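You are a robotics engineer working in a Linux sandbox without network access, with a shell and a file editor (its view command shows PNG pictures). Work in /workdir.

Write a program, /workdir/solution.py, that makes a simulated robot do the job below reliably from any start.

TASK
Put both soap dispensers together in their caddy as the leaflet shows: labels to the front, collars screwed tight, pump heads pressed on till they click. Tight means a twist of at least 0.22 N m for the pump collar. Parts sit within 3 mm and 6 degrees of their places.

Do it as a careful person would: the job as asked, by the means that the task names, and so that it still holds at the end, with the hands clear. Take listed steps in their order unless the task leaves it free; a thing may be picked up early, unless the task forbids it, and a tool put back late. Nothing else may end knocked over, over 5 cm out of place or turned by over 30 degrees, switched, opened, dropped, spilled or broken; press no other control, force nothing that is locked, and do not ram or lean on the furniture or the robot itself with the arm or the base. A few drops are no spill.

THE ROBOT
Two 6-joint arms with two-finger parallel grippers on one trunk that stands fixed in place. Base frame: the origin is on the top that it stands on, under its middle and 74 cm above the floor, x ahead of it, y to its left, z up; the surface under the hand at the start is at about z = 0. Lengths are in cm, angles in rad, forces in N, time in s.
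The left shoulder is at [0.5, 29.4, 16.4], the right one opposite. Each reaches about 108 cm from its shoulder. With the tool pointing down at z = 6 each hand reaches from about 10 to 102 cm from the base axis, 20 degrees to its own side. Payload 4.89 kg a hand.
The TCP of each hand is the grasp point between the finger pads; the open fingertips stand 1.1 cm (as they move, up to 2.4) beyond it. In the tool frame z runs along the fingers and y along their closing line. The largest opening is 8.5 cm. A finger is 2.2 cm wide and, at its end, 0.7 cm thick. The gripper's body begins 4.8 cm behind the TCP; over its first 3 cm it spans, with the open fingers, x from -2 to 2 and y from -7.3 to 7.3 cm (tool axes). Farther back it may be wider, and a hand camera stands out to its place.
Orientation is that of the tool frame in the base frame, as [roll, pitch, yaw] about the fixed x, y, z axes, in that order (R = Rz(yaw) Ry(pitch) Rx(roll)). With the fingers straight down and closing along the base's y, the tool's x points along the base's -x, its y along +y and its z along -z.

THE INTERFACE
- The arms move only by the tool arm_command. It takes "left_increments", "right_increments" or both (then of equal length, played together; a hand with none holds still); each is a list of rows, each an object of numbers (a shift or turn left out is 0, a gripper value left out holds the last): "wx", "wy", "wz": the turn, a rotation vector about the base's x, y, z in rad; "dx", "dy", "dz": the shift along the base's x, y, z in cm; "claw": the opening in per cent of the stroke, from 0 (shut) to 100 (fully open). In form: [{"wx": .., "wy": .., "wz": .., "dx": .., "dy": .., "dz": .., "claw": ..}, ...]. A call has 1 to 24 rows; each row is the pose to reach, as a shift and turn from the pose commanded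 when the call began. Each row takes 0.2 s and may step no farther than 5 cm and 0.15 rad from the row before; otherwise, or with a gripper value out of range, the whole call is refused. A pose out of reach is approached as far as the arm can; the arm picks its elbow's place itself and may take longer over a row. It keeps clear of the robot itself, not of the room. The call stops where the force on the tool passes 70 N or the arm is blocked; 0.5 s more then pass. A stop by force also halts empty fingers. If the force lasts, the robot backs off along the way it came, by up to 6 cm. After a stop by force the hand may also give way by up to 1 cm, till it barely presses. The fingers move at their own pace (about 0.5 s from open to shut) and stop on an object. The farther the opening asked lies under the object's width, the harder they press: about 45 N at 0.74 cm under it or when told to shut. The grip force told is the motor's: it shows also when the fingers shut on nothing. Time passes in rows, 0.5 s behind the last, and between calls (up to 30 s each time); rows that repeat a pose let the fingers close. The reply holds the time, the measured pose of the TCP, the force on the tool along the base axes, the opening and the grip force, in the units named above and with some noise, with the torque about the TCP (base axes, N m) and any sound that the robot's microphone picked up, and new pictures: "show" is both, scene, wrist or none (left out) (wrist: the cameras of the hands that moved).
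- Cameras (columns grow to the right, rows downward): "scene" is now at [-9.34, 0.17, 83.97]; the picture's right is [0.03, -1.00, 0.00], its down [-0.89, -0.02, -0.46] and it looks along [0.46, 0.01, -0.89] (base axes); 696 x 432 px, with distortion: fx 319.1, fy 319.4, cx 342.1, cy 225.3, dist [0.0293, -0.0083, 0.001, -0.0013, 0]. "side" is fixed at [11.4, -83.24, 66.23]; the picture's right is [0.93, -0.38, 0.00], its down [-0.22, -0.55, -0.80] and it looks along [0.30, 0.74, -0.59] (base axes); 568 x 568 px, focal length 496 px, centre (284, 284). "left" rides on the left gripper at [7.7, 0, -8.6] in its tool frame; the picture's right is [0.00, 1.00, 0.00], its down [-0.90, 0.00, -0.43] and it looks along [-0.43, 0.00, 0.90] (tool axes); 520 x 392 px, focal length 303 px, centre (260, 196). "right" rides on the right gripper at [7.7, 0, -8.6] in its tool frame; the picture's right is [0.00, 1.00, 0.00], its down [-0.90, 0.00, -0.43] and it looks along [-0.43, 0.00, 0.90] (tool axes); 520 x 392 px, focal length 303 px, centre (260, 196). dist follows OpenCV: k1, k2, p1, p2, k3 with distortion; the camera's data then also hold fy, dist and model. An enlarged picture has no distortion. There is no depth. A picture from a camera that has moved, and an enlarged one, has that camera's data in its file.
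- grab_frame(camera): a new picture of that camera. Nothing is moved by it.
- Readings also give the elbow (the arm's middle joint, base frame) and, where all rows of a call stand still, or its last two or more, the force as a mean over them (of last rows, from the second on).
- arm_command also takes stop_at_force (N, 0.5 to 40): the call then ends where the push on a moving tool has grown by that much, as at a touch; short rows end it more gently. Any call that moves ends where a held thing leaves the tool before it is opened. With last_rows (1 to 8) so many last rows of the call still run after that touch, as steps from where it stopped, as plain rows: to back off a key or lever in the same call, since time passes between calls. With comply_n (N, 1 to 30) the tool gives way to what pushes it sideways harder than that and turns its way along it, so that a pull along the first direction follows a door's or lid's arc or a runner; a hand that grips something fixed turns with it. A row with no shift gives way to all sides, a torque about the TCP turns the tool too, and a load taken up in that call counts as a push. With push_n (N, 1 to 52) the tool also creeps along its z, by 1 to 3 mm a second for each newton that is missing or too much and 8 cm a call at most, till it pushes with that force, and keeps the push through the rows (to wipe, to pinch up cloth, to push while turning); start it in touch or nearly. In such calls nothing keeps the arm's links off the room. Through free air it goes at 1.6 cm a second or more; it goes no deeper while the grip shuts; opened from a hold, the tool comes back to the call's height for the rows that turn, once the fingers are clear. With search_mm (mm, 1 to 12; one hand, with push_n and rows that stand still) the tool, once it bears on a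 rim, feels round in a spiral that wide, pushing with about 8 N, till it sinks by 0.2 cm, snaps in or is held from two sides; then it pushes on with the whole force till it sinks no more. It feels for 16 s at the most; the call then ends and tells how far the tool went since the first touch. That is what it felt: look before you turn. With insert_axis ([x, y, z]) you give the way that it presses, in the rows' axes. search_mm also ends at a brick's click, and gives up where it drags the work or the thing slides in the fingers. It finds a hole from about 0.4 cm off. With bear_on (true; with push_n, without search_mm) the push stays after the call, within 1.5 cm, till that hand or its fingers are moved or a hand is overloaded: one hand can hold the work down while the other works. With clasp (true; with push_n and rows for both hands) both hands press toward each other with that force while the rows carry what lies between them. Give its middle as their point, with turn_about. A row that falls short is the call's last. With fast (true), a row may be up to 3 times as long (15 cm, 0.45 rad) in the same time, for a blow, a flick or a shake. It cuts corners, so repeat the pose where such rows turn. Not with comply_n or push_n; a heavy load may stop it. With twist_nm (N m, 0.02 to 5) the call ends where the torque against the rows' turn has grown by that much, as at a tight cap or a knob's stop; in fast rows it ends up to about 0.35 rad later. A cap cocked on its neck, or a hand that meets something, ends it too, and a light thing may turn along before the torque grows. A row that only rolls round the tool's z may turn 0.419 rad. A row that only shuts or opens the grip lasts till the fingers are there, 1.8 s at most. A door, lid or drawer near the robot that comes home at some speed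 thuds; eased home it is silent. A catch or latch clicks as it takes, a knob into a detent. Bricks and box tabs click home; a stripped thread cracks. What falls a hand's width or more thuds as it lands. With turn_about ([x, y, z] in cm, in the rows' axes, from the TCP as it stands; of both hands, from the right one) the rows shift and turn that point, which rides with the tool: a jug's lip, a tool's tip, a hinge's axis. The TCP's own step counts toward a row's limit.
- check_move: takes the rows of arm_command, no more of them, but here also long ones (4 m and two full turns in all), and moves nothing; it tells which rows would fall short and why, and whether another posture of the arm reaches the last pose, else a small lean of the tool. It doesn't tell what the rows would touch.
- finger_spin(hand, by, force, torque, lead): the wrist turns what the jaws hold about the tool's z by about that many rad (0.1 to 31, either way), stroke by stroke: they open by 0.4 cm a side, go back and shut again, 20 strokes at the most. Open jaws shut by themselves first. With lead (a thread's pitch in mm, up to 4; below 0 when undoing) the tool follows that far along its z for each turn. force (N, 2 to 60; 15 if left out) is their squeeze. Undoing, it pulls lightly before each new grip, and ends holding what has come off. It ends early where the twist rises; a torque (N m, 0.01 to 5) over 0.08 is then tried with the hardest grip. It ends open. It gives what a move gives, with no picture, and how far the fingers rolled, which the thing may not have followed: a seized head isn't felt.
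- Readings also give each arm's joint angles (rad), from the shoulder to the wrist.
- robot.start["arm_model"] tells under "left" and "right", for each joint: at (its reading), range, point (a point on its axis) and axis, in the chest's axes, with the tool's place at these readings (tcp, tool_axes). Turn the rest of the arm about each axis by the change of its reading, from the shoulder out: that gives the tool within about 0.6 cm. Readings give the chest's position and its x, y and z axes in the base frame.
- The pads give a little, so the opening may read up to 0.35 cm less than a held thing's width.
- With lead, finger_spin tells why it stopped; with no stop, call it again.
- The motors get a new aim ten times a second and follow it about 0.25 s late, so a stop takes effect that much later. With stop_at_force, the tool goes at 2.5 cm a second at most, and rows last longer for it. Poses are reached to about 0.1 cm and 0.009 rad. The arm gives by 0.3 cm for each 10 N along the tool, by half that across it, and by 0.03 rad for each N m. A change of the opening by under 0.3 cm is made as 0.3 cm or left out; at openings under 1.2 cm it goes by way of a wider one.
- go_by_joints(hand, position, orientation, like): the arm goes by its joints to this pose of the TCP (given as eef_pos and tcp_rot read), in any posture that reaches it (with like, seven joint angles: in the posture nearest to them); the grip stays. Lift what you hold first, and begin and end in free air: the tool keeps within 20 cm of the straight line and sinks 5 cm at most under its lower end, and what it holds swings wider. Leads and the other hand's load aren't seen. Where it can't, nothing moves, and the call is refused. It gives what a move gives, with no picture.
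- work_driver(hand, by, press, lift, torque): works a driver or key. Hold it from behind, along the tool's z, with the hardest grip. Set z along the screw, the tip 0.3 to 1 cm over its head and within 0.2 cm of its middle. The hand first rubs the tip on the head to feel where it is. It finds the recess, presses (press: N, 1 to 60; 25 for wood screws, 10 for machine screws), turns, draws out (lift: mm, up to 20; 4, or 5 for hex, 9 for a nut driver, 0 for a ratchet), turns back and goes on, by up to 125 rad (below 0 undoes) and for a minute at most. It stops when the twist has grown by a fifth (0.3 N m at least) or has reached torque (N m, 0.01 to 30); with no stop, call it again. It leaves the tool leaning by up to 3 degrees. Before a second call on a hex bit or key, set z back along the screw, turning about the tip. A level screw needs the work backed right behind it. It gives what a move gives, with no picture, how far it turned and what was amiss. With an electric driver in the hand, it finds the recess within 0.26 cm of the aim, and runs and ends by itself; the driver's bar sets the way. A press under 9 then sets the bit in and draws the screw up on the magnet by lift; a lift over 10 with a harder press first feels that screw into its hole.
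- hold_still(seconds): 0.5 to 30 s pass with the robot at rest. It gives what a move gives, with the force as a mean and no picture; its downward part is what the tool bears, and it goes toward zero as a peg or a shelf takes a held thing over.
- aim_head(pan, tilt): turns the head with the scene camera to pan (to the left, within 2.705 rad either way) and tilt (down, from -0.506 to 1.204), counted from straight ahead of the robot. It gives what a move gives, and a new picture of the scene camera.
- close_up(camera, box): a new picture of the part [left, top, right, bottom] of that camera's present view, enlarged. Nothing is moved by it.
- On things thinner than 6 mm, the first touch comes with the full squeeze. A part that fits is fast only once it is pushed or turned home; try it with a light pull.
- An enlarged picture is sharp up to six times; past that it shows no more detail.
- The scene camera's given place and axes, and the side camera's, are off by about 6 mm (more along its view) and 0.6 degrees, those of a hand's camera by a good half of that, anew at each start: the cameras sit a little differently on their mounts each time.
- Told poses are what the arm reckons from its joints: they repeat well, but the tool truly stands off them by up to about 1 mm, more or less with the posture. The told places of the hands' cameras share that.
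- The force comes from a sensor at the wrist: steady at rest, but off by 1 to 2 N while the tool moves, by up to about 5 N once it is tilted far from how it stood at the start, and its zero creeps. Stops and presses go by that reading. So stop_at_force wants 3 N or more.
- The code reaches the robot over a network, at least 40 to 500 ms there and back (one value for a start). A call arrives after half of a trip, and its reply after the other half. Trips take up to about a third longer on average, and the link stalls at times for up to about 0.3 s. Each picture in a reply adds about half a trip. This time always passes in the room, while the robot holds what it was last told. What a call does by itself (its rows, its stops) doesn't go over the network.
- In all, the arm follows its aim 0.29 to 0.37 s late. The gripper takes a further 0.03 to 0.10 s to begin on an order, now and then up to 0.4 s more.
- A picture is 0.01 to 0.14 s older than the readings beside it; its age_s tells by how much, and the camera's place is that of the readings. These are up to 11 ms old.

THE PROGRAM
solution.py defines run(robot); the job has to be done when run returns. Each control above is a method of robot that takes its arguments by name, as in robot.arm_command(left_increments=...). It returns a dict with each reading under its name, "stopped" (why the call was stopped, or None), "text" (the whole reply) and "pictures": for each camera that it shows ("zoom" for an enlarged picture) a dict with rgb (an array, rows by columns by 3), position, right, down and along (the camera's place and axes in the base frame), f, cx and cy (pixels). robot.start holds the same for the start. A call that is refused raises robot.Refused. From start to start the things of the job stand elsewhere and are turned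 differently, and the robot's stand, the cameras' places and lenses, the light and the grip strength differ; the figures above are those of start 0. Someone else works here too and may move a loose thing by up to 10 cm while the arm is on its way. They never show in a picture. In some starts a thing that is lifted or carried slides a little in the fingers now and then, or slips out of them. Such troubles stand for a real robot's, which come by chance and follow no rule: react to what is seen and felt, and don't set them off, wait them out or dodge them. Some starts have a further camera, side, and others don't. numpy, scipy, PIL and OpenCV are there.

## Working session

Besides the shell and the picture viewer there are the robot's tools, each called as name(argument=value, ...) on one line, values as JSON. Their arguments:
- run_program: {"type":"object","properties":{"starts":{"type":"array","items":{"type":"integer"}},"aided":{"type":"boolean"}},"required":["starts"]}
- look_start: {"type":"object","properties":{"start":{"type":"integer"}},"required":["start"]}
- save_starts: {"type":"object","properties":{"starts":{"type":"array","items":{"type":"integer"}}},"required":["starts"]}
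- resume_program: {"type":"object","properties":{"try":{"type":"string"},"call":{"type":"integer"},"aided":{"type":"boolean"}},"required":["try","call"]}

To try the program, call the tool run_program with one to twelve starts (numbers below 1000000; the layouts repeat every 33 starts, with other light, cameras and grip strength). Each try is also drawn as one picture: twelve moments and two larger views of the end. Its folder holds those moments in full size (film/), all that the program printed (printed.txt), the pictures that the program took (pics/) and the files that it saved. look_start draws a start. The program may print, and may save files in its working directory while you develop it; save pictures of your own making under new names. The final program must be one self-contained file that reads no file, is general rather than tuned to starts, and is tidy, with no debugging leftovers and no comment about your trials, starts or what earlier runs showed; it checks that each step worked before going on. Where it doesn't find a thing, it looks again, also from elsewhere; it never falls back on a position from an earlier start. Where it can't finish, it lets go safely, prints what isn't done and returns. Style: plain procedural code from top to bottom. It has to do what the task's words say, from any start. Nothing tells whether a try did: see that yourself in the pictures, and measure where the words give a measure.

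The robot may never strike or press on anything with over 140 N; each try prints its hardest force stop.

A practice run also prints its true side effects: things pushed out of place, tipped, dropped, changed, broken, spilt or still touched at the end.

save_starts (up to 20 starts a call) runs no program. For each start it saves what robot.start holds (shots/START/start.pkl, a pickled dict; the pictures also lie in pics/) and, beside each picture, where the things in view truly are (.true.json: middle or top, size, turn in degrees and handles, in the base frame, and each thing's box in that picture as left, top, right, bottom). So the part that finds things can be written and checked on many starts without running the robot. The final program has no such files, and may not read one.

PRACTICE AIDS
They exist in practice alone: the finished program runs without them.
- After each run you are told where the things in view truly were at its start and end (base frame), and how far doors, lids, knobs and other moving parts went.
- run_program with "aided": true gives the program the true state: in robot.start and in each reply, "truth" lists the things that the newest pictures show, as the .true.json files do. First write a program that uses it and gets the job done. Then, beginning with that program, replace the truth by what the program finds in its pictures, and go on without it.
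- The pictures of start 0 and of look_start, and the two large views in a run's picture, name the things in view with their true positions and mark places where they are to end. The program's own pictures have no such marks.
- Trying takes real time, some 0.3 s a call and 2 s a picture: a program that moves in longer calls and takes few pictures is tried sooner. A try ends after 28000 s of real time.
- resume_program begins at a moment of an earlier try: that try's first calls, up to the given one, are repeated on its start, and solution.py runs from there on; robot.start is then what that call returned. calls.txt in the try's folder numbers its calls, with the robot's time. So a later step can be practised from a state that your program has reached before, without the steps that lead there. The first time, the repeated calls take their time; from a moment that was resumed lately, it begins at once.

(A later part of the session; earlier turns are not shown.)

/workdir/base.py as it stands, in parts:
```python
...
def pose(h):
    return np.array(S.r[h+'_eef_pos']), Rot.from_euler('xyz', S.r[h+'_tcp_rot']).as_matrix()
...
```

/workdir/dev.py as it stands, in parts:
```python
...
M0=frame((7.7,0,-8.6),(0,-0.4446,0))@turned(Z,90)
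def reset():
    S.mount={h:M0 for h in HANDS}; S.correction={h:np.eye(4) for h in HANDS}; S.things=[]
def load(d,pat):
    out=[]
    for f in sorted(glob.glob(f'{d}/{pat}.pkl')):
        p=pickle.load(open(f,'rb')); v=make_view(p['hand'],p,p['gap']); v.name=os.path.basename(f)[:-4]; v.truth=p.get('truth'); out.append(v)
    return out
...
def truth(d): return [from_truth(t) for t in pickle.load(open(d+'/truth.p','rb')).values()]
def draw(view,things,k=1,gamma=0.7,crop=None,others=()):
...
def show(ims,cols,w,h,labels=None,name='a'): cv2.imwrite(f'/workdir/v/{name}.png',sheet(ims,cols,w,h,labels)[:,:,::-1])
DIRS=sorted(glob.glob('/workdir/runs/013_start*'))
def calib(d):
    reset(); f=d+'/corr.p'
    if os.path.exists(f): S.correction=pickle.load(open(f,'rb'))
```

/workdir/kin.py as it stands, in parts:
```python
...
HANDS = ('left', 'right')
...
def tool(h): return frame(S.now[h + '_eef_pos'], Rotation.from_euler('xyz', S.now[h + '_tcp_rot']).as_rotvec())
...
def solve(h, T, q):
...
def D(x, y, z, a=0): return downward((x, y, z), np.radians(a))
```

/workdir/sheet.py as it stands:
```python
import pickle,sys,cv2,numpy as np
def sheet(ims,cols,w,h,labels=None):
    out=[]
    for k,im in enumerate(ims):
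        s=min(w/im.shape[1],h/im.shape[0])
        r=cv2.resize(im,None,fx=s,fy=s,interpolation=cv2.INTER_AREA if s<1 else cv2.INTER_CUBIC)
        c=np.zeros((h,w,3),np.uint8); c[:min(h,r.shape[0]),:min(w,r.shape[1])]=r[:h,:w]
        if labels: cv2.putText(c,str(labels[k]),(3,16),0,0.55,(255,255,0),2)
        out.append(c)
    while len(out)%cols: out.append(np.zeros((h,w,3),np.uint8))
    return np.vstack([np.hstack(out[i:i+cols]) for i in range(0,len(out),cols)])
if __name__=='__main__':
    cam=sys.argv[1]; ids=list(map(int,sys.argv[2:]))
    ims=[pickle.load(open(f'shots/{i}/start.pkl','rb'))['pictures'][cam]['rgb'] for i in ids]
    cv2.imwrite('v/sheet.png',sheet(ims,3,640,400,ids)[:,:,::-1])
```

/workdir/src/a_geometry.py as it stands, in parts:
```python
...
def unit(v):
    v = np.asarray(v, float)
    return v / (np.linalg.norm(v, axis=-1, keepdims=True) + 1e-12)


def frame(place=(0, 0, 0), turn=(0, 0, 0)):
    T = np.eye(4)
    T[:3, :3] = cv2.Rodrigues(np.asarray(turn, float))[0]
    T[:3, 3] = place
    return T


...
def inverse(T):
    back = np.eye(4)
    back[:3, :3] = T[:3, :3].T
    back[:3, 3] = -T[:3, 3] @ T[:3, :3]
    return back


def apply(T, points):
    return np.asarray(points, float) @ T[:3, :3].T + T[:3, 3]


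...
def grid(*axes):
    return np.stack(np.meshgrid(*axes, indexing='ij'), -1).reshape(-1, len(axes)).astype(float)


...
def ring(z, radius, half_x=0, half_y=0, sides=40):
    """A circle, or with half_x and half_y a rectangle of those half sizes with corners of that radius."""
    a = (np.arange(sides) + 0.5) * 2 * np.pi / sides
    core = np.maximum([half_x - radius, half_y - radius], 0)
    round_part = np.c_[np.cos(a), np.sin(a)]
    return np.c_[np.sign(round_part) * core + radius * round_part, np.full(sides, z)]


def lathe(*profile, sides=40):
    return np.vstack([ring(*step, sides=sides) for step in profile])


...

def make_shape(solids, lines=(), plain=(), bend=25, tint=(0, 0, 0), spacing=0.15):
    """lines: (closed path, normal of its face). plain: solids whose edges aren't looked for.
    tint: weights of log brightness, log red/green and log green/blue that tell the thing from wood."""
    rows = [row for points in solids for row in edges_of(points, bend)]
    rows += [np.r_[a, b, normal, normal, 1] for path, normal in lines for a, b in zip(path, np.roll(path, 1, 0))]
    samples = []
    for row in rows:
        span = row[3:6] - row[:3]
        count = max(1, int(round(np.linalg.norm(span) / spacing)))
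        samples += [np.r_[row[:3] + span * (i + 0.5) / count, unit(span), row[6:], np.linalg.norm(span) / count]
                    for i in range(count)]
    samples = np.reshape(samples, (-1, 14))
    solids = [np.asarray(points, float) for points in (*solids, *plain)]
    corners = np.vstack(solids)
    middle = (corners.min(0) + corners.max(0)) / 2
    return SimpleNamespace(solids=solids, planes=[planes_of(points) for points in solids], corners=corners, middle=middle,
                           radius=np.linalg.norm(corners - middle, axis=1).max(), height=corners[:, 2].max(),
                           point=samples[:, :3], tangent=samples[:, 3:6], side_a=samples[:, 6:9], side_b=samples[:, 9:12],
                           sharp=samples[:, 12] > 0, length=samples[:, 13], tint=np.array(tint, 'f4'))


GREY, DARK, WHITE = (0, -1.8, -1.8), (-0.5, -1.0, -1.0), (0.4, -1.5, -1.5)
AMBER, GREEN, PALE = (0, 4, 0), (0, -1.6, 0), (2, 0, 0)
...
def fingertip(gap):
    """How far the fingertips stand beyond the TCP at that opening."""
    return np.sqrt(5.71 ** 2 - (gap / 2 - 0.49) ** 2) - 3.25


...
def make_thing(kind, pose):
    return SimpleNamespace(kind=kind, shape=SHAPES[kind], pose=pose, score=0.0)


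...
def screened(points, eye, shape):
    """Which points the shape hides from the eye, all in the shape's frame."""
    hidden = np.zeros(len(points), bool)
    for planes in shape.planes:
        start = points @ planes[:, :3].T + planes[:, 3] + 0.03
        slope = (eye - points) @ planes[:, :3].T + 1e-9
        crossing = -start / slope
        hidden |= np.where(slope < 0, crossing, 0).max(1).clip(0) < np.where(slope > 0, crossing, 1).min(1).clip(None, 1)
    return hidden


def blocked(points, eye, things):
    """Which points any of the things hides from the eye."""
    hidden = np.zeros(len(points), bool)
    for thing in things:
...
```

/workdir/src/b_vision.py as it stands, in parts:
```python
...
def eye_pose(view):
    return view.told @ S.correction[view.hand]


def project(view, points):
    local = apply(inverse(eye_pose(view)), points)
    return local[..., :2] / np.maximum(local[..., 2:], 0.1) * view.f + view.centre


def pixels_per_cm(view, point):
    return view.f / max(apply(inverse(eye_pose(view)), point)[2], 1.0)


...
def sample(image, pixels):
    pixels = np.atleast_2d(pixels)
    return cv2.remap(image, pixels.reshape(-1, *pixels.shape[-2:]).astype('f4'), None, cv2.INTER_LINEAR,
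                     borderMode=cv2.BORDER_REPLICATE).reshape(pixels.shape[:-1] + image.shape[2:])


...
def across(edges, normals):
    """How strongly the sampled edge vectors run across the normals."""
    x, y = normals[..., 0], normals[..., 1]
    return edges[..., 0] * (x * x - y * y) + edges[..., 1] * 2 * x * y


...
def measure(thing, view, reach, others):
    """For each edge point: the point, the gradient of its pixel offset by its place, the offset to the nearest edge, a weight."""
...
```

```bash
cd /workdir && cat > t_res.py <<'EOF'
from dev import *
ims=[]
for d in DIRS[1:12:2]:
    calib(d); c0=[t for t in truth(d) if t and t.kind=='caddy'][0]
    for h in HANDS[1:]:
        V=load(d,f'k_{h}_*'); c=make_thing('caddy',c0.pose.copy()); fit(c,V,[1,1,.01,.001,.001,.1],0.3)
        for v in V[:3]:
            P,G,o,w=measure(c,v,0,[]); Q=apply(inverse(c.pose),P); g=G@c.pose[:3,:3]; r=[]
            for ax,vals in ((0,(-4.4,-2.78,2.78,4.4)),(1,(-9,-7.38,-1.82,1.82,7.38,9))):
                for x in vals:
                    m=abs(Q[:,ax]-x)<.001; r.append((w[m]*o[m]/g[m,ax]).sum()/(w[m].sum()+1e-9))
            print(d[-3:],v.name,np.array(r),'px/cm %.0f'%pixels_per_cm(v,c.pose[:3,3]))
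        ims.append(draw(V[1],[c],5,crop=(apply(c.pose,(1,-6,3.6)),9)))
show(ims,3,620,620)
EOF
python t_res.py
```

```text
133 k_right_0 [ 0.035 -0.033  0.046 -0.026  0.01  -0.033  0.027 -0.029  0.069 -0.021] px/cm 19
133 k_right_1 [ 0.028 -0.055  0.049 -0.023  0.023 -0.023  0.044 -0.02   0.093 -0.007] px/cm 19
133 k_right_2 [ 0.012 -0.053  0.035 -0.004 -0.011 -0.051  0.027 -0.041  0.017  0.   ] px/cm 19
135 k_right_0 [ 0.003 -0.021  0.005  0.002 -0.007  0.001 -0.005 -0.001  0.033 -0.001] px/cm 18
135 k_right_1 [ 0.023 -0.005  0.009 -0.006  0.005  0.01  -0.003 -0.007  0.023 -0.025] px/cm 18
135 k_right_2 [-0.022  0.047  0.004 -0.001 -0.007  0.015  0.009 -0.013 -0.005 -0.002] px/cm 18
137 k_right_0 [-0.006 -0.018 -0.001  0.007 -0.013  0.009  0.001  0.007  0.02  -0.003] px/cm 18
137 k_right_1 [ 0.001 -0.013  0.001 -0.005 -0.     0.012  0.01   0.016  0.017 -0.017] px/cm 18
137 k_right_2 [-0.007  0.031 -0.009  0.008  0.017  0.039  0.013 -0.005 -0.006 -0.009] px/cm 18
139 k_right_0 [ 0.002 -0.023  0.004  0.019  0.005 -0.007 -0.003 -0.009  0.008 -0.005] px/cm 19
139 k_right_1 [-0.001 -0.023  0.003  0.025  0.009 -0.007 -0.008 -0.027 -0.005 -0.02 ] px/cm 19
139 k_right_2 [-0.002 -0.024 -0.013  0.001 -0.02  -0.018  0.015 -0.018  0.003  0.017] px/cm 19
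141 k_right_0 [-0.005 -0.018  0.007  0.005  0.015 -0.038  0.02  -0.022  0.022 -0.006] px/cm 19
141 k_right_1 [ 0.003 -0.007  0.01   0.01   0.022 -0.03   0.026 -0.02   0.02  -0.01 ] px/cm 19
141 k_right_2 [-0.001 -0.018  0.041 -0.013  0.012 -0.036  0.019 -0.071 -0.001 -0.007] px/cm 19
143 k_right_0 [ 0.016 -0.031  0.023 -0.019  0.002 -0.021  0.011 -0.023  0.053 -0.011] px/cm 19
143 k_right_1 [ 0.022 -0.028  0.029 -0.023  0.004 -0.029  0.005 -0.036  0.044 -0.025] px/cm 18
143 k_right_2 [ 0.006 -0.039  0.017  0.     0.009  0.008  0.03  -0.012  0.014  0.   ] px/cm 19
```

View /workdir/v/a.png

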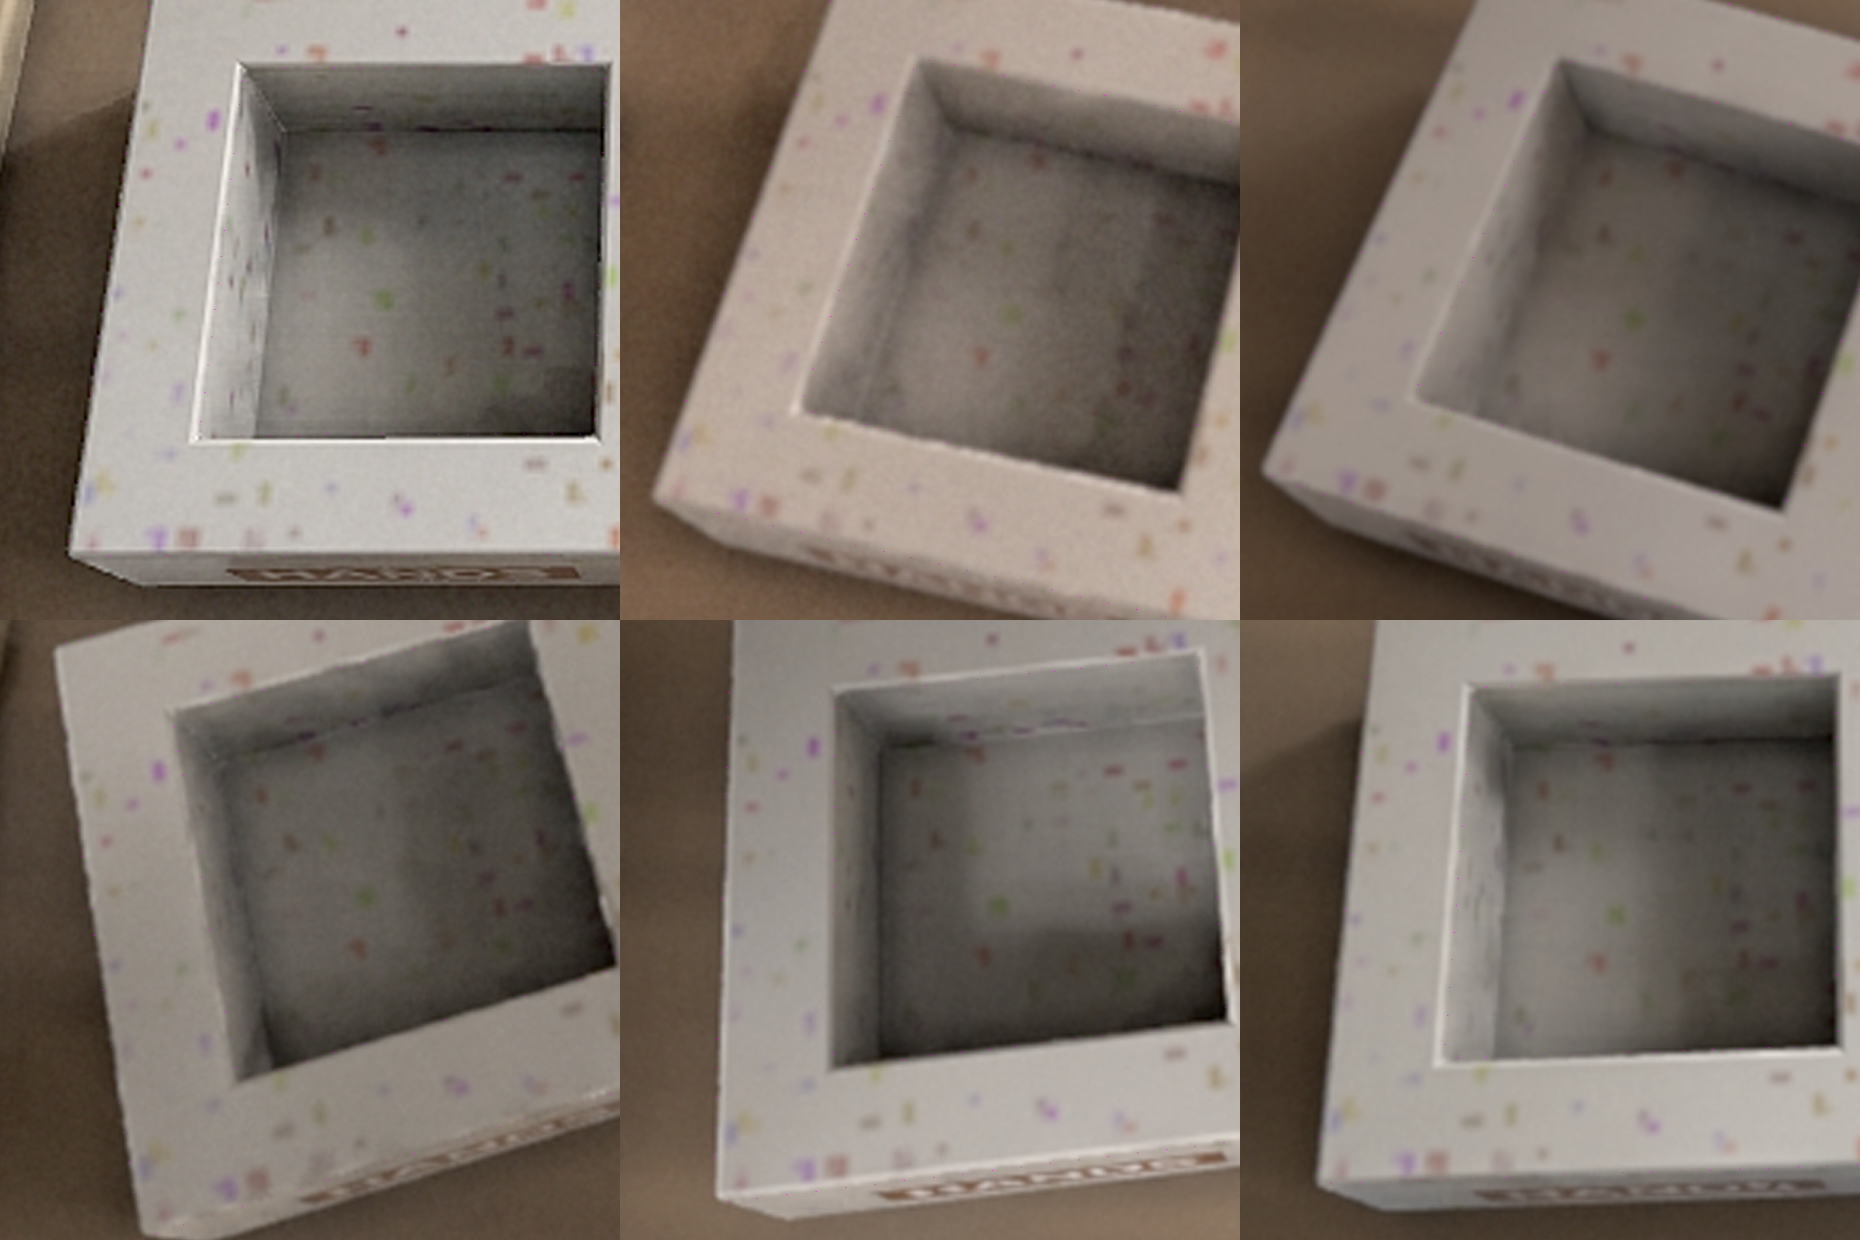

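```bash
cd /workdir && cat > t_fin.py <<'EOF'
from dev import *
ims=[];E=[]
for d in DIRS:
    calib(d)
    for h in HANDS:
        v=load(d,f'f_{h}')[0]; g=pickle.load(open(f'{d}/f_{h}.pkl','rb'))['gap']; tip=fingertip(g); tool=v.fingers.pose.copy()
        v.fingers=SimpleNamespace(shape=v.fingers.shape,pose=frame((0,0,-500)))
        sh=make_shape([grid((-1.1,1.1),(s*g/2,s*(g/2+0.14)),(tip-3.75,tip)) for s in (1,-1)]+[grid((-1.1,1.1),(s*(g/2+.14),s*(g/2+0.72)),(tip-3.75,tip)) for s in (1,-1)],spacing=0.05)
        t=SimpleNamespace(shape=sh,pose=tool.copy())
        s=fit(t,[v],[.3,.3,.3,1e-4,1e-4,1e-4],0.08,axes=tool[:3,:3])
        e=apply(inverse(tool),t.pose[:3,3]); E.append(e); print(d[-3:],h[0],g,'%.2f'%s,e, (e@M0[:3,:3]))
        if len(ims)<6: ims.append(draw(v,[t],1))
print(np.mean(E,0),np.std(E,0))
show(ims,3,624,470)
EOF
python t_fin.py
```

```text
132 l 3.04 0.47 [ 0.097 -0.005 -0.057] [-0.005 -0.063 -0.093]
132 r 3.0 0.45 [ 0.147 -0.014 -0.132] [-0.014 -0.076 -0.182]
133 l 2.96 0.40 [-0.1   -0.027  0.208] [-0.027  0.001  0.231]
133 r 2.96 0.49 [ 0.133 -0.026 -0.145] [-0.026 -0.057 -0.188]
134 l 3.04 0.47 [ 0.168  0.007 -0.026] [ 0.007 -0.141 -0.096]
134 r 2.99 0.46 [ 0.036  0.046 -0.038] [ 0.046 -0.016 -0.05 ]
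135 l 2.99 0.50 [ 0.131  0.011 -0.097] [ 0.011 -0.076 -0.144]
135 r 2.99 0.50 [ 0.051  0.021 -0.076] [ 0.021 -0.014 -0.09 ]
136 l 3.04 0.50 [ 0.02   0.023 -0.03 ] [ 0.023 -0.006 -0.036]
136 r 3.04 0.50 [ 0.005  0.041 -0.071] [ 0.041  0.026 -0.067]
137 l 3.05 0.47 [ 0.07  -0.004  0.013] [-0.004 -0.069 -0.018]
137 r 3.05 0.47 [ 0.035 -0.041 -0.079] [-0.041  0.002 -0.086]
138 l 3.04 0.28 [-0.039 -0.016 -0.042] [-0.016  0.053 -0.021]
138 r 3.01 0.51 [ 0.102  0.04  -0.037] [ 0.04  -0.076 -0.077]
139 l 3.04 0.46 [-0.285  0.016  0.291] [0.016 0.132 0.385]
139 r 2.95 0.42 [-0.145  0.038  0.157] [0.038 0.063 0.204]
140 l 3.04 0.50 [ 0.01   0.017 -0.045] [ 0.017  0.01  -0.044]
140 r 3.0 0.48 [ 0.092  0.043 -0.089] [ 0.043 -0.045 -0.12 ]
141 l 3.04 0.49 [ 0.007 -0.006 -0.077] [-0.006  0.027 -0.073]
141 r 3.04 0.51 [-0.035 -0.01  -0.098] [-0.01   0.074 -0.074]
142 l 3.04 0.48 [ 0.063 -0.006 -0.135] [-0.006  0.002 -0.149]
142 r 3.01 0.47 [ 0.11  -0.034 -0.084] [-0.034 -0.063 -0.123]
143 l 3.04 0.43 [-0.289  0.02   0.291] [0.02  0.135 0.387]
143 r 3.0 0.48 [ 0.011  0.013 -0.04 ] [ 0.013  0.007 -0.041]
[ 0.016  0.006 -0.018] [0.117 0.025 0.122]
```

View /workdir/v/a.png

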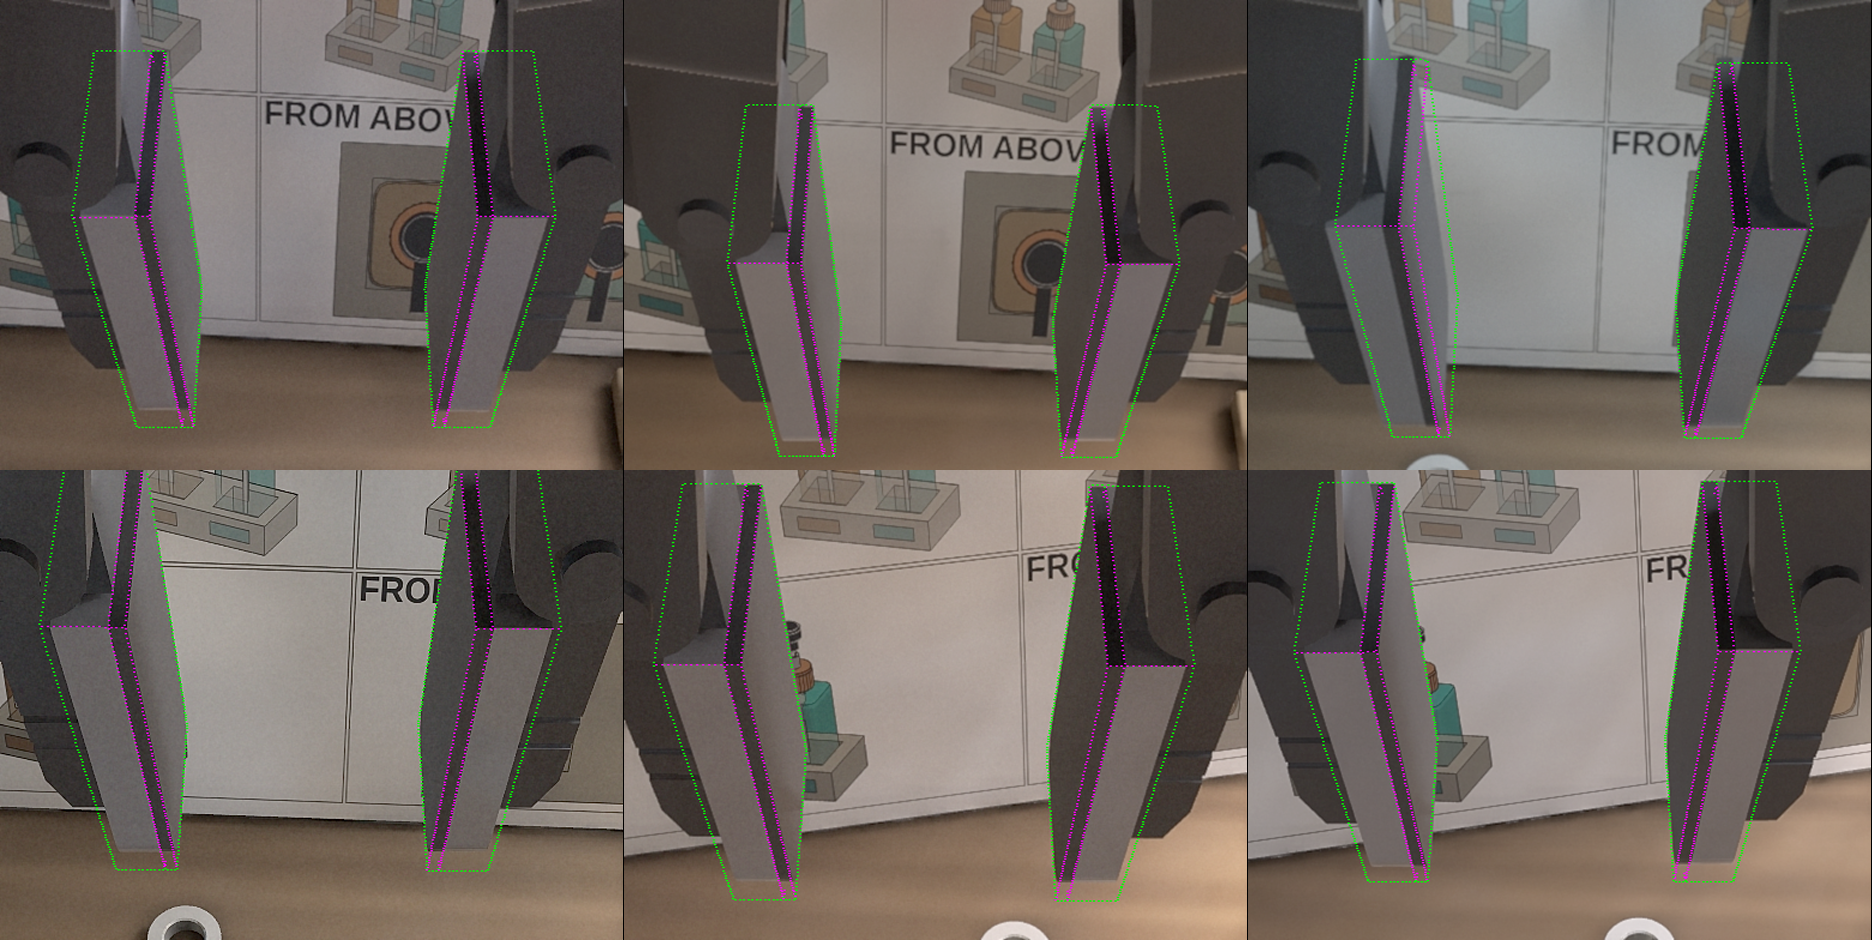

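```bash
cd /workdir && cat > t_small.py <<'EOF'
from dev import *
kinds=sys.argv[1].split(','); n=int(sys.argv[2]); ims=[];lab=[]
for kind in kinds:
  E=[];k=0
  for d in DIRS:
    calib(d); T=truth(d)
    for v in load(d,f'c_{kind}_*'):
        t0=T[int(v.name.split('_')[2])]
        if t0.tilt: continue
        t=make_thing(kind,t0.pose.copy())
        s=fit(t,[v],[.3,.3,.02,.002,.002,.05],0.12); e=t.pose[:3,3]-t0.pose[:3,3]
        t2=make_thing(kind,t.pose.copy()); fit(t2,[v],[.5,.5,.5,.002,.002,.05],0.02)
        E.append([s,*e,t2.pose[2,3]-t0.pose[2,3]])
        if k<n and v.name[-3] in sys.argv[3:]+list('0123456789') and (len(E)%3==1):
            k+=1; ims.append(draw(v,[t],2,crop=(apply(t.pose,(t.shape.middle[0],0,t.shape.middle[2] if kind!='insert' else 11.5)),{'seal':4,'collar':5,'sleeve':2.6,'head':7,'insert':6}[kind]))); lab.append(d[-3:]+' %.2f'%s)
  E=np.array(E); print(kind,len(E),E.mean(0),E.std(0),E[:,0].min(),abs(E[:,1:]).max(0))
show(ims,4,480,480,lab)
EOF
python t_small.py seal,collar,sleeve,head,insert 4
```

```text
seal 21 [ 0.542 -0.052 -0.02   0.003  0.777] [0.027 0.066 0.086 0.001 0.05 ] 0.4921267181570101 [0.167 0.216 0.004 0.851]
collar 24 [ 0.439  0.021  0.021 -0.001 -0.047] [0.017 0.059 0.041 0.001 0.072] 0.40382830586934126 [0.147 0.15  0.003 0.169]
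sleeve 24 [ 0.466 -0.043  0.01   0.001  0.331] [0.039 0.034 0.043 0.001 0.198] 0.40344766117787617 [0.098 0.116 0.004 0.765]
head 24 [ 0.524  0.023  0.02  -0.002 -0.176] [0.025 0.063 0.041 0.001 0.119] 0.4714083444905306 [0.13  0.089 0.004 0.352]
insert 24 [ 0.403  0.008  0.03  -0.005 -0.266] [0.045 0.059 0.044 0.001 0.032] 0.2805124553279368 [0.119 0.112 0.006 0.341]
```

View /workdir/v/a.png

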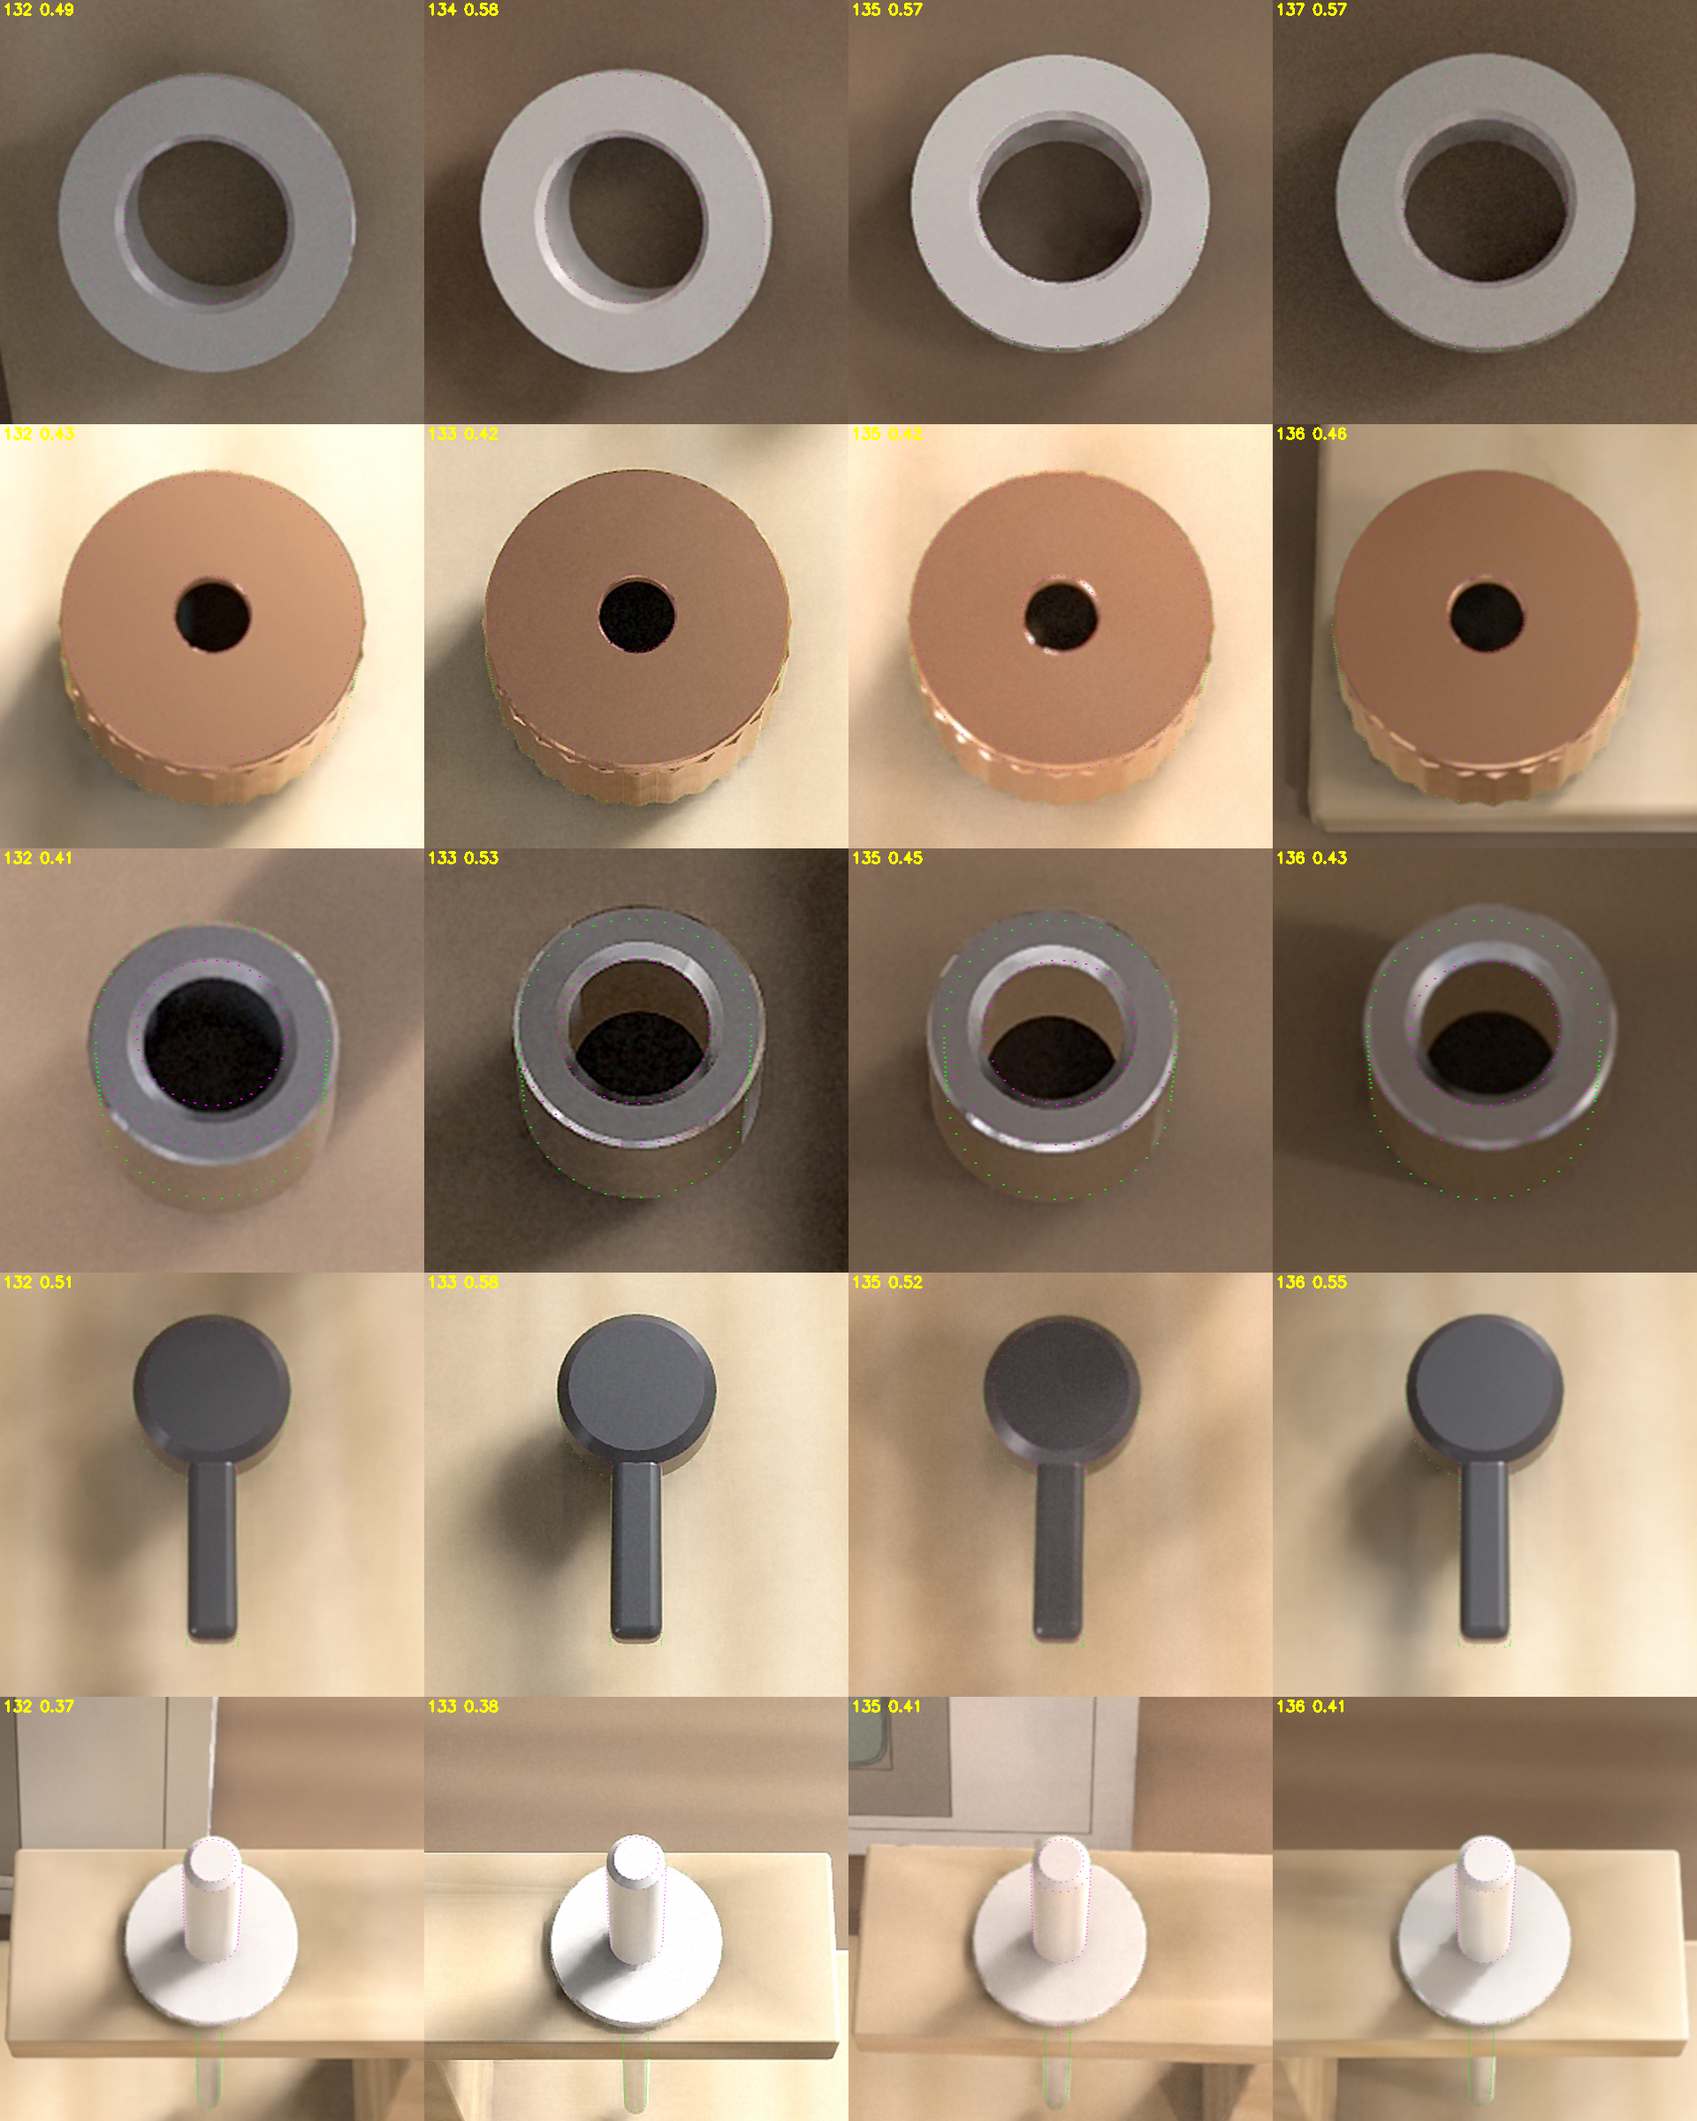

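```bash
cd /workdir && cat > t_ring.py <<'EOF'
from dev import *
ims=[]
for kind,zr,rr in (('seal',(-.2,1.1),(.6,1.5)),('sleeve',(-.2,1.5),(.3,.85)),('collar',(1.2,2.4),(.3,1.9)),('head',(0,2.5),(.6,1.4)),('insert',(9.6,13.7),(.2,1.4))):
  zs=np.arange(*zr,.02); rs=np.arange(*rr,.01); M=np.zeros((2,len(zs),len(rs))); n=0;E=[]
  for d in DIRS:
    calib(d); T=truth(d)
    for v in load(d,f'c_{kind}_*'):
        t0=T[int(v.name.split('_')[2])]
        if t0.tilt: continue
        t=make_thing(kind,t0.pose.copy()); fit(t,[v],[.3,.3,.002,.002,.002,.05],0.12); n+=1
        e=eye_pose(v)[:3,3]-t.pose[:3,3]; e[2]=0; E.append((t.pose[:3,3]-t0.pose[:3,3])@unit(e))
        a=np.arange(72)*np.pi/36; u=np.c_[np.cos(a),np.sin(a),0*a]; tg=np.c_[-np.sin(a),np.cos(a),0*a]
        P=t.pose[:3,3]+rs[None,:,None,None]*u+zs[:,None,None,None]*Z
        px=project(v,P); nn=unit(project(v,P+.01*tg)-px)[...,::-1]*(1,-1)
        st=np.sqrt(across(sample(v.edges,px),nn).clip(0)); st=st/(st+.06)
        near=u@unit(e)
        M[0]+=st[...,near>-.1].mean(2); M[1]+=st[...,near<.1].mean(2)
  M/=n; print(kind,'toward eye',np.mean(E).round(3))
  from scipy.ndimage import maximum_filter
  for name,m in (('near',M[0]),('far',M[1]),('all',M.mean(0))):
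    pk=np.argwhere((m==maximum_filter(m,(7,5)))&(m>.45*m.max())); pk=sorted(pk,key=lambda i:-m[tuple(i)])[:8]
    print('  ',name,' '.join('(z%.2f r%.2f %.2f)'%(zs[i],rs[j],m[i,j]) for i,j in pk))
EOF
python t_ring.py
```

```text
seal toward eye 0.037
   near (z0.80 r0.76 0.89) (z0.74 r1.38 0.85)
   far (z0.92 r1.38 0.87) (z0.14 r0.76 0.83) (z0.84 r0.77 0.81) (z0.94 r0.84 0.51)
   all (z0.84 r0.77 0.85) (z0.84 r1.40 0.85) (z0.38 r0.72 0.68)
sleeve toward eye 0.043
   near (z0.96 r0.39 0.77) (z1.26 r0.73 0.68) (z0.30 r0.49 0.46) (z0.40 r0.51 0.46) (z0.10 r0.72 0.38)
   far (z1.24 r0.42 0.69) (z0.34 r0.39 0.68) (z1.30 r0.74 0.55) (z1.48 r0.47 0.47) (z0.20 r0.74 0.44) (z0.54 r0.76 0.37)
   all (z1.18 r0.44 0.71) (z0.64 r0.31 0.63) (z1.30 r0.74 0.61) (z1.42 r0.49 0.57) (z0.14 r0.44 0.52) (z0.68 r0.58 0.46) (z0.88 r0.65 0.42) (z0.20 r0.74 0.41)
collar toward eye -0.021
   near (z1.90 r0.42 0.91) (z1.96 r1.74 0.70) (z1.58 r1.77 0.50)
   far (z1.80 r0.43 0.90) (z1.90 r1.74 0.83)
   all (z1.88 r0.42 0.90) (z1.92 r1.74 0.76) (z1.70 r1.79 0.62)
head toward eye -0.022
   near (z2.14 r1.31 0.71) (z2.20 r1.10 0.59) (z1.16 r1.29 0.57)
   far (z2.00 r1.29 0.86) (z2.18 r1.10 0.54)
   all (z2.00 r1.29 0.78) (z2.20 r1.10 0.57) (z2.46 r1.15 0.56) (z1.50 r1.34 0.54)
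insert toward eye -0.006
   near (z10.10 r1.29 0.79) (z10.22 r0.39 0.50) (z13.40 r0.28 0.50) (z10.06 r1.39 0.46) (z13.62 r0.36 0.43) (z13.30 r0.39 0.38)
   far (z13.36 r0.37 0.74) (z10.16 r1.28 0.62) (z11.34 r1.13 0.38) (z12.40 r0.71 0.37) (z12.58 r0.64 0.37) (z12.48 r0.68 0.37) (z12.28 r0.76 0.37) (z12.16 r0.81 0.36)
   all (z10.12 r1.29 0.71) (z13.50 r0.31 0.55) (z13.30 r0.39 0.55) (z10.54 r1.37 0.46) (z10.22 r0.39 0.34)
```

```bash
cd /workdir && python - <<'EOF'
import re
p='src/a_geometry.py'; s=open(p).read()
s=s.replace("def make_shape(solids, lines=(), plain=(), bend=25, tint=(0, 0, 0), spacing=0.15):","def make_shape(solids, lines=(), plain=(), bore=0, bend=25, tint=(0, 0, 0), spacing=0.15):")
s=s.replace('''plain: solids whose edges aren't looked for.
''','''plain: solids whose edges aren't looked for. bore: radius of a hole along z.
''')
s=s.replace("height=corners[:, 2].max(),","height=corners[:, 2].max(), bore=bore,")
s=s.replace('''.min(1).clip(None, 1)
    return hidden
''','''.min(1).clip(None, 1)
    if shape.bore:
        mouth = shape.height - 0.1 if eye[2] > 0 else 0.1
        leaving = points + (eye - points) * ((mouth - points[:, 2:]) / (eye[2] - points[:, 2:])).clip(0, 1)
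        hidden &= np.maximum(np.hypot(*points.T[:2]), np.hypot(*leaving.T[:2])) > shape.bore + 0.02
    return hidden
''')
open(p,'w').write(s)
EOF
cat > t_dim.py <<'EOF'
from dev import *
MODELS={
'seal':(dict(R=1.39,t=.62,r=.76,c=.08,b=.76),lambda R,t,r,c,b:make_shape([lathe((t,R),(0.8,R)),lathe((0,1.05),(t,1.05))],[(ring(.8,r+c),Z),(ring(.8-c,r),Z),(ring(0,b),Z),(ring(0,r),-Z)],bore=max(r,b),tint=WHITE)),
'sleeve':(dict(R=.75,e=.04,r=.43,c=.09,cz=.09,b=.43),lambda R,e,r,c,cz,b:make_shape([lathe((0,R),(1.2-e,R),(1.2,R-e))],[(ring(1.2,r+c),Z),(ring(1.2-cz,r),Z),(ring(0.08,b),Z)],bore=max(r,b),tint=GREY,spacing=.1)),
'collar':(dict(R=1.74,K=1.76,e=.04,r=.43,t=1.82),lambda R,K,e,r,t:make_shape([lathe((0,K),(2-e,R),(2,R-e))],[(ring(2,r),Z),(ring(t,r),Z)],bore=r,tint=AMBER)),
'head':(dict(R=1.29,s=1.2,c=2.0,r=1.1,w=.39,L=3.95,n0=1.35,n1=1.95),lambda R,s,c,r,w,L,n0,n1:make_shape([lathe((s,R),(c,R),(2.2,r)),lathe((0,.75),(s,.75)),grid((1,L),(-w,w),(n0,n1))],tint=DARK)),
'insert':(dict(R=1.29,f=10.18,r=.39,c=.11,cz=.11),lambda R,f,r,c,cz:make_shape([lathe((f,r),(13.4-cz,r),(13.4,r-c),sides=24),lathe((10,R),(f,R))],tint=WHITE)),
}
for kind in sys.argv[1:]:
    par,mk=MODELS[kind]; D=[]
    for d in DIRS:
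        calib(d); T=truth(d)
        for v in load(d,f'c_{kind}_*'):
            t0=T[int(v.name.split('_')[2])]
            if t0.tilt: continue
            v.told=eye_pose(v); t=make_thing(kind,t0.pose.copy()); D.append((v,t,t0))
    reset(); sh=mk(**par)
    def val(sh,reach=0,keep=False):
        tot=[];Zs=[]
        for v,t,t0 in D:
            u=SimpleNamespace(shape=sh,pose=t.pose.copy())
            if reach: fit(u,[v],[.3,.3,.002,.002,.002,.05],reach)
            for _ in range(2):
                P,G,o,w=measure(u,v,0,[]); J=G[:,:2]; u.pose[:2,3]+=np.linalg.solve(J.T*w@J+np.eye(2),J.T*w@o)
            P,G,o,w=measure(u,v,0,[]); tot.append((w*np.exp(-o*o/2)).sum())
            if keep:
                t.pose=u.pose.copy(); fit(u,[v],[.5,.5,.5,.002,.002,.05],0.0); e=eye_pose(v)[:3,3]-t.pose[:3,3]; e[2]=0
                Zs.append([u.pose[2,3]-t0.pose[2,3],(t.pose[:3,3]-t0.pose[:3,3])@unit(e),u.score])
        if keep: print(kind,{k:round(x,3) for k,x in par.items()},'%.2f'%np.mean(tot),'z,toward,score',np.mean(Zs,0),np.std(Zs,0),flush=True)
        return np.mean(tot)
    best=val(sh,.1,True)
    for step in (.02,.01,.005):
        for k in par:
            st=step*(3 if k in('t','s','c','n0','n1','f','L','cz') and not (k=='c' and kind!='head') else 1)
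            for sg in (1,-1):
                for _ in range(4):
                    q=dict(par); q[k]+=sg*st; x=val(mk(**q))
                    if x<=best: break
                    best=x; par=q
        val(mk(**par),0,True); best=val(mk(**par))
EOF
(python t_dim.py seal sleeve insert > o1.txt 2>&1 &  python t_dim.py collar head > o2.txt 2>&1; wait); cat o1.txt o2.txt
```

```text
seal {'R': 1.39, 't': 0.62, 'r': 0.76, 'c': 0.08, 'b': 0.76} 15.65 z,toward,score [0.133 0.    0.683] [0.033 0.086 0.023]
seal {'R': 1.39, 't': 0.62, 'r': 0.78, 'c': 0.06, 'b': 0.78} 16.77 z,toward,score [0.025 0.004 0.682] [0.032 0.086 0.025]
seal {'R': 1.39, 't': 0.62, 'r': 0.78, 'c': 0.07, 'b': 0.77} 17.34 z,toward,score [0.013 0.003 0.676] [0.034 0.086 0.026]
seal {'R': 1.395, 't': 0.635, 'r': 0.775, 'c': 0.07, 'b': 0.775} 18.20 z,toward,score [-0.026  0.004  0.682] [0.035 0.086 0.022]
sleeve {'R': 0.75, 'e': 0.04, 'r': 0.43, 'c': 0.09, 'cz': 0.09, 'b': 0.43} 12.99 z,toward,score [0.026 0.006 0.61 ] [0.06  0.052 0.028]
sleeve {'R': 0.75, 'e': 0.04, 'r': 0.41, 'c': 0.09, 'cz': 0.03, 'b': 0.43} 13.45 z,toward,score [0.221 0.009 0.621] [0.049 0.052 0.028]
sleeve {'R': 0.76, 'e': 0.04, 'r': 0.42, 'c': 0.09, 'cz': 0.09, 'b': 0.42} 16.27 z,toward,score [-0.066  0.002  0.62 ] [0.047 0.052 0.028]
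sleeve {'R': 0.76, 'e': 0.04, 'r': 0.42, 'c': 0.09, 'cz': 0.09, 'b': 0.415} 16.30 z,toward,score [-0.06   0.001  0.618] [0.047 0.052 0.027]
insert {'R': 1.29, 'f': 10.18, 'r': 0.39, 'c': 0.11, 'cz': 0.11} 12.75 z,toward,score [-0.075 -0.003  0.563] [0.048 0.059 0.052]
insert {'R': 1.29, 'f': 10.12, 'r': 0.39, 'c': 0.11, 'cz': 0.11} 13.45 z,toward,score [-0.046 -0.009  0.547] [0.067 0.059 0.053]
insert {'R': 1.29, 'f': 10.12, 'r': 0.39, 'c': 0.1, 'cz': 0.11} 13.55 z,toward,score [-0.046 -0.011  0.551] [0.067 0.059 0.05 ]
insert {'R': 1.29, 'f': 10.12, 'r': 0.385, 'c': 0.095, 'cz': 0.11} 13.56 z,toward,score [-0.028 -0.012  0.563] [0.065 0.059 0.049]
collar {'R': 1.74, 'K': 1.76, 'e': 0.04, 'r': 0.43, 't': 1.82} 11.66 z,toward,score [ 0.128 -0.014  0.633] [0.057 0.06  0.022]
collar {'R': 1.74, 'K': 1.76, 'e': 0.02, 'r': 0.43, 't': 1.94} 14.14 z,toward,score [ 0.011 -0.01   0.681] [0.095 0.06  0.019]
collar {'R': 1.74, 'K': 1.76, 'e': 0.01, 'r': 0.42, 't': 1.94} 15.35 z,toward,score [-0.026 -0.004  0.7  ] [0.105 0.06  0.019]
collar {'R': 1.74, 'K': 1.75, 'e': 0.005, 'r': 0.42, 't': 1.955} 15.90 z,toward,score [-0.035  0.001  0.686] [0.097 0.06  0.016]
head {'R': 1.29, 's': 1.2, 'c': 2.0, 'r': 1.1, 'w': 0.39, 'L': 3.95, 'n0': 1.35, 'n1': 1.95} 16.14 z,toward,score [ 0.055 -0.019  0.55 ] [0.084 0.062 0.026]
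head {'R': 1.29, 's': 1.14, 'c': 2.0, 'r': 1.1, 'w': 0.39, 'L': 3.95, 'n0': 1.35, 'n1': 1.89} 16.30 z,toward,score [ 0.044 -0.021  0.559] [0.082 0.062 0.027]
head {'R': 1.3, 's': 1.2, 'c': 2.0, 'r': 1.1, 'w': 0.39, 'L': 3.95, 'n0': 1.38, 'n1': 1.92} 16.80 z,toward,score [-0.027 -0.019  0.56 ] [0.08  0.062 0.029]
head {'R': 1.3, 's': 1.215, 'c': 1.985, 'r': 1.1, 'w': 0.385, 'L': 3.95, 'n0': 1.38, 'n1': 1.95} 16.94 z,toward,score [-0.001 -0.021  0.553] [0.078 0.062 0.026]
```

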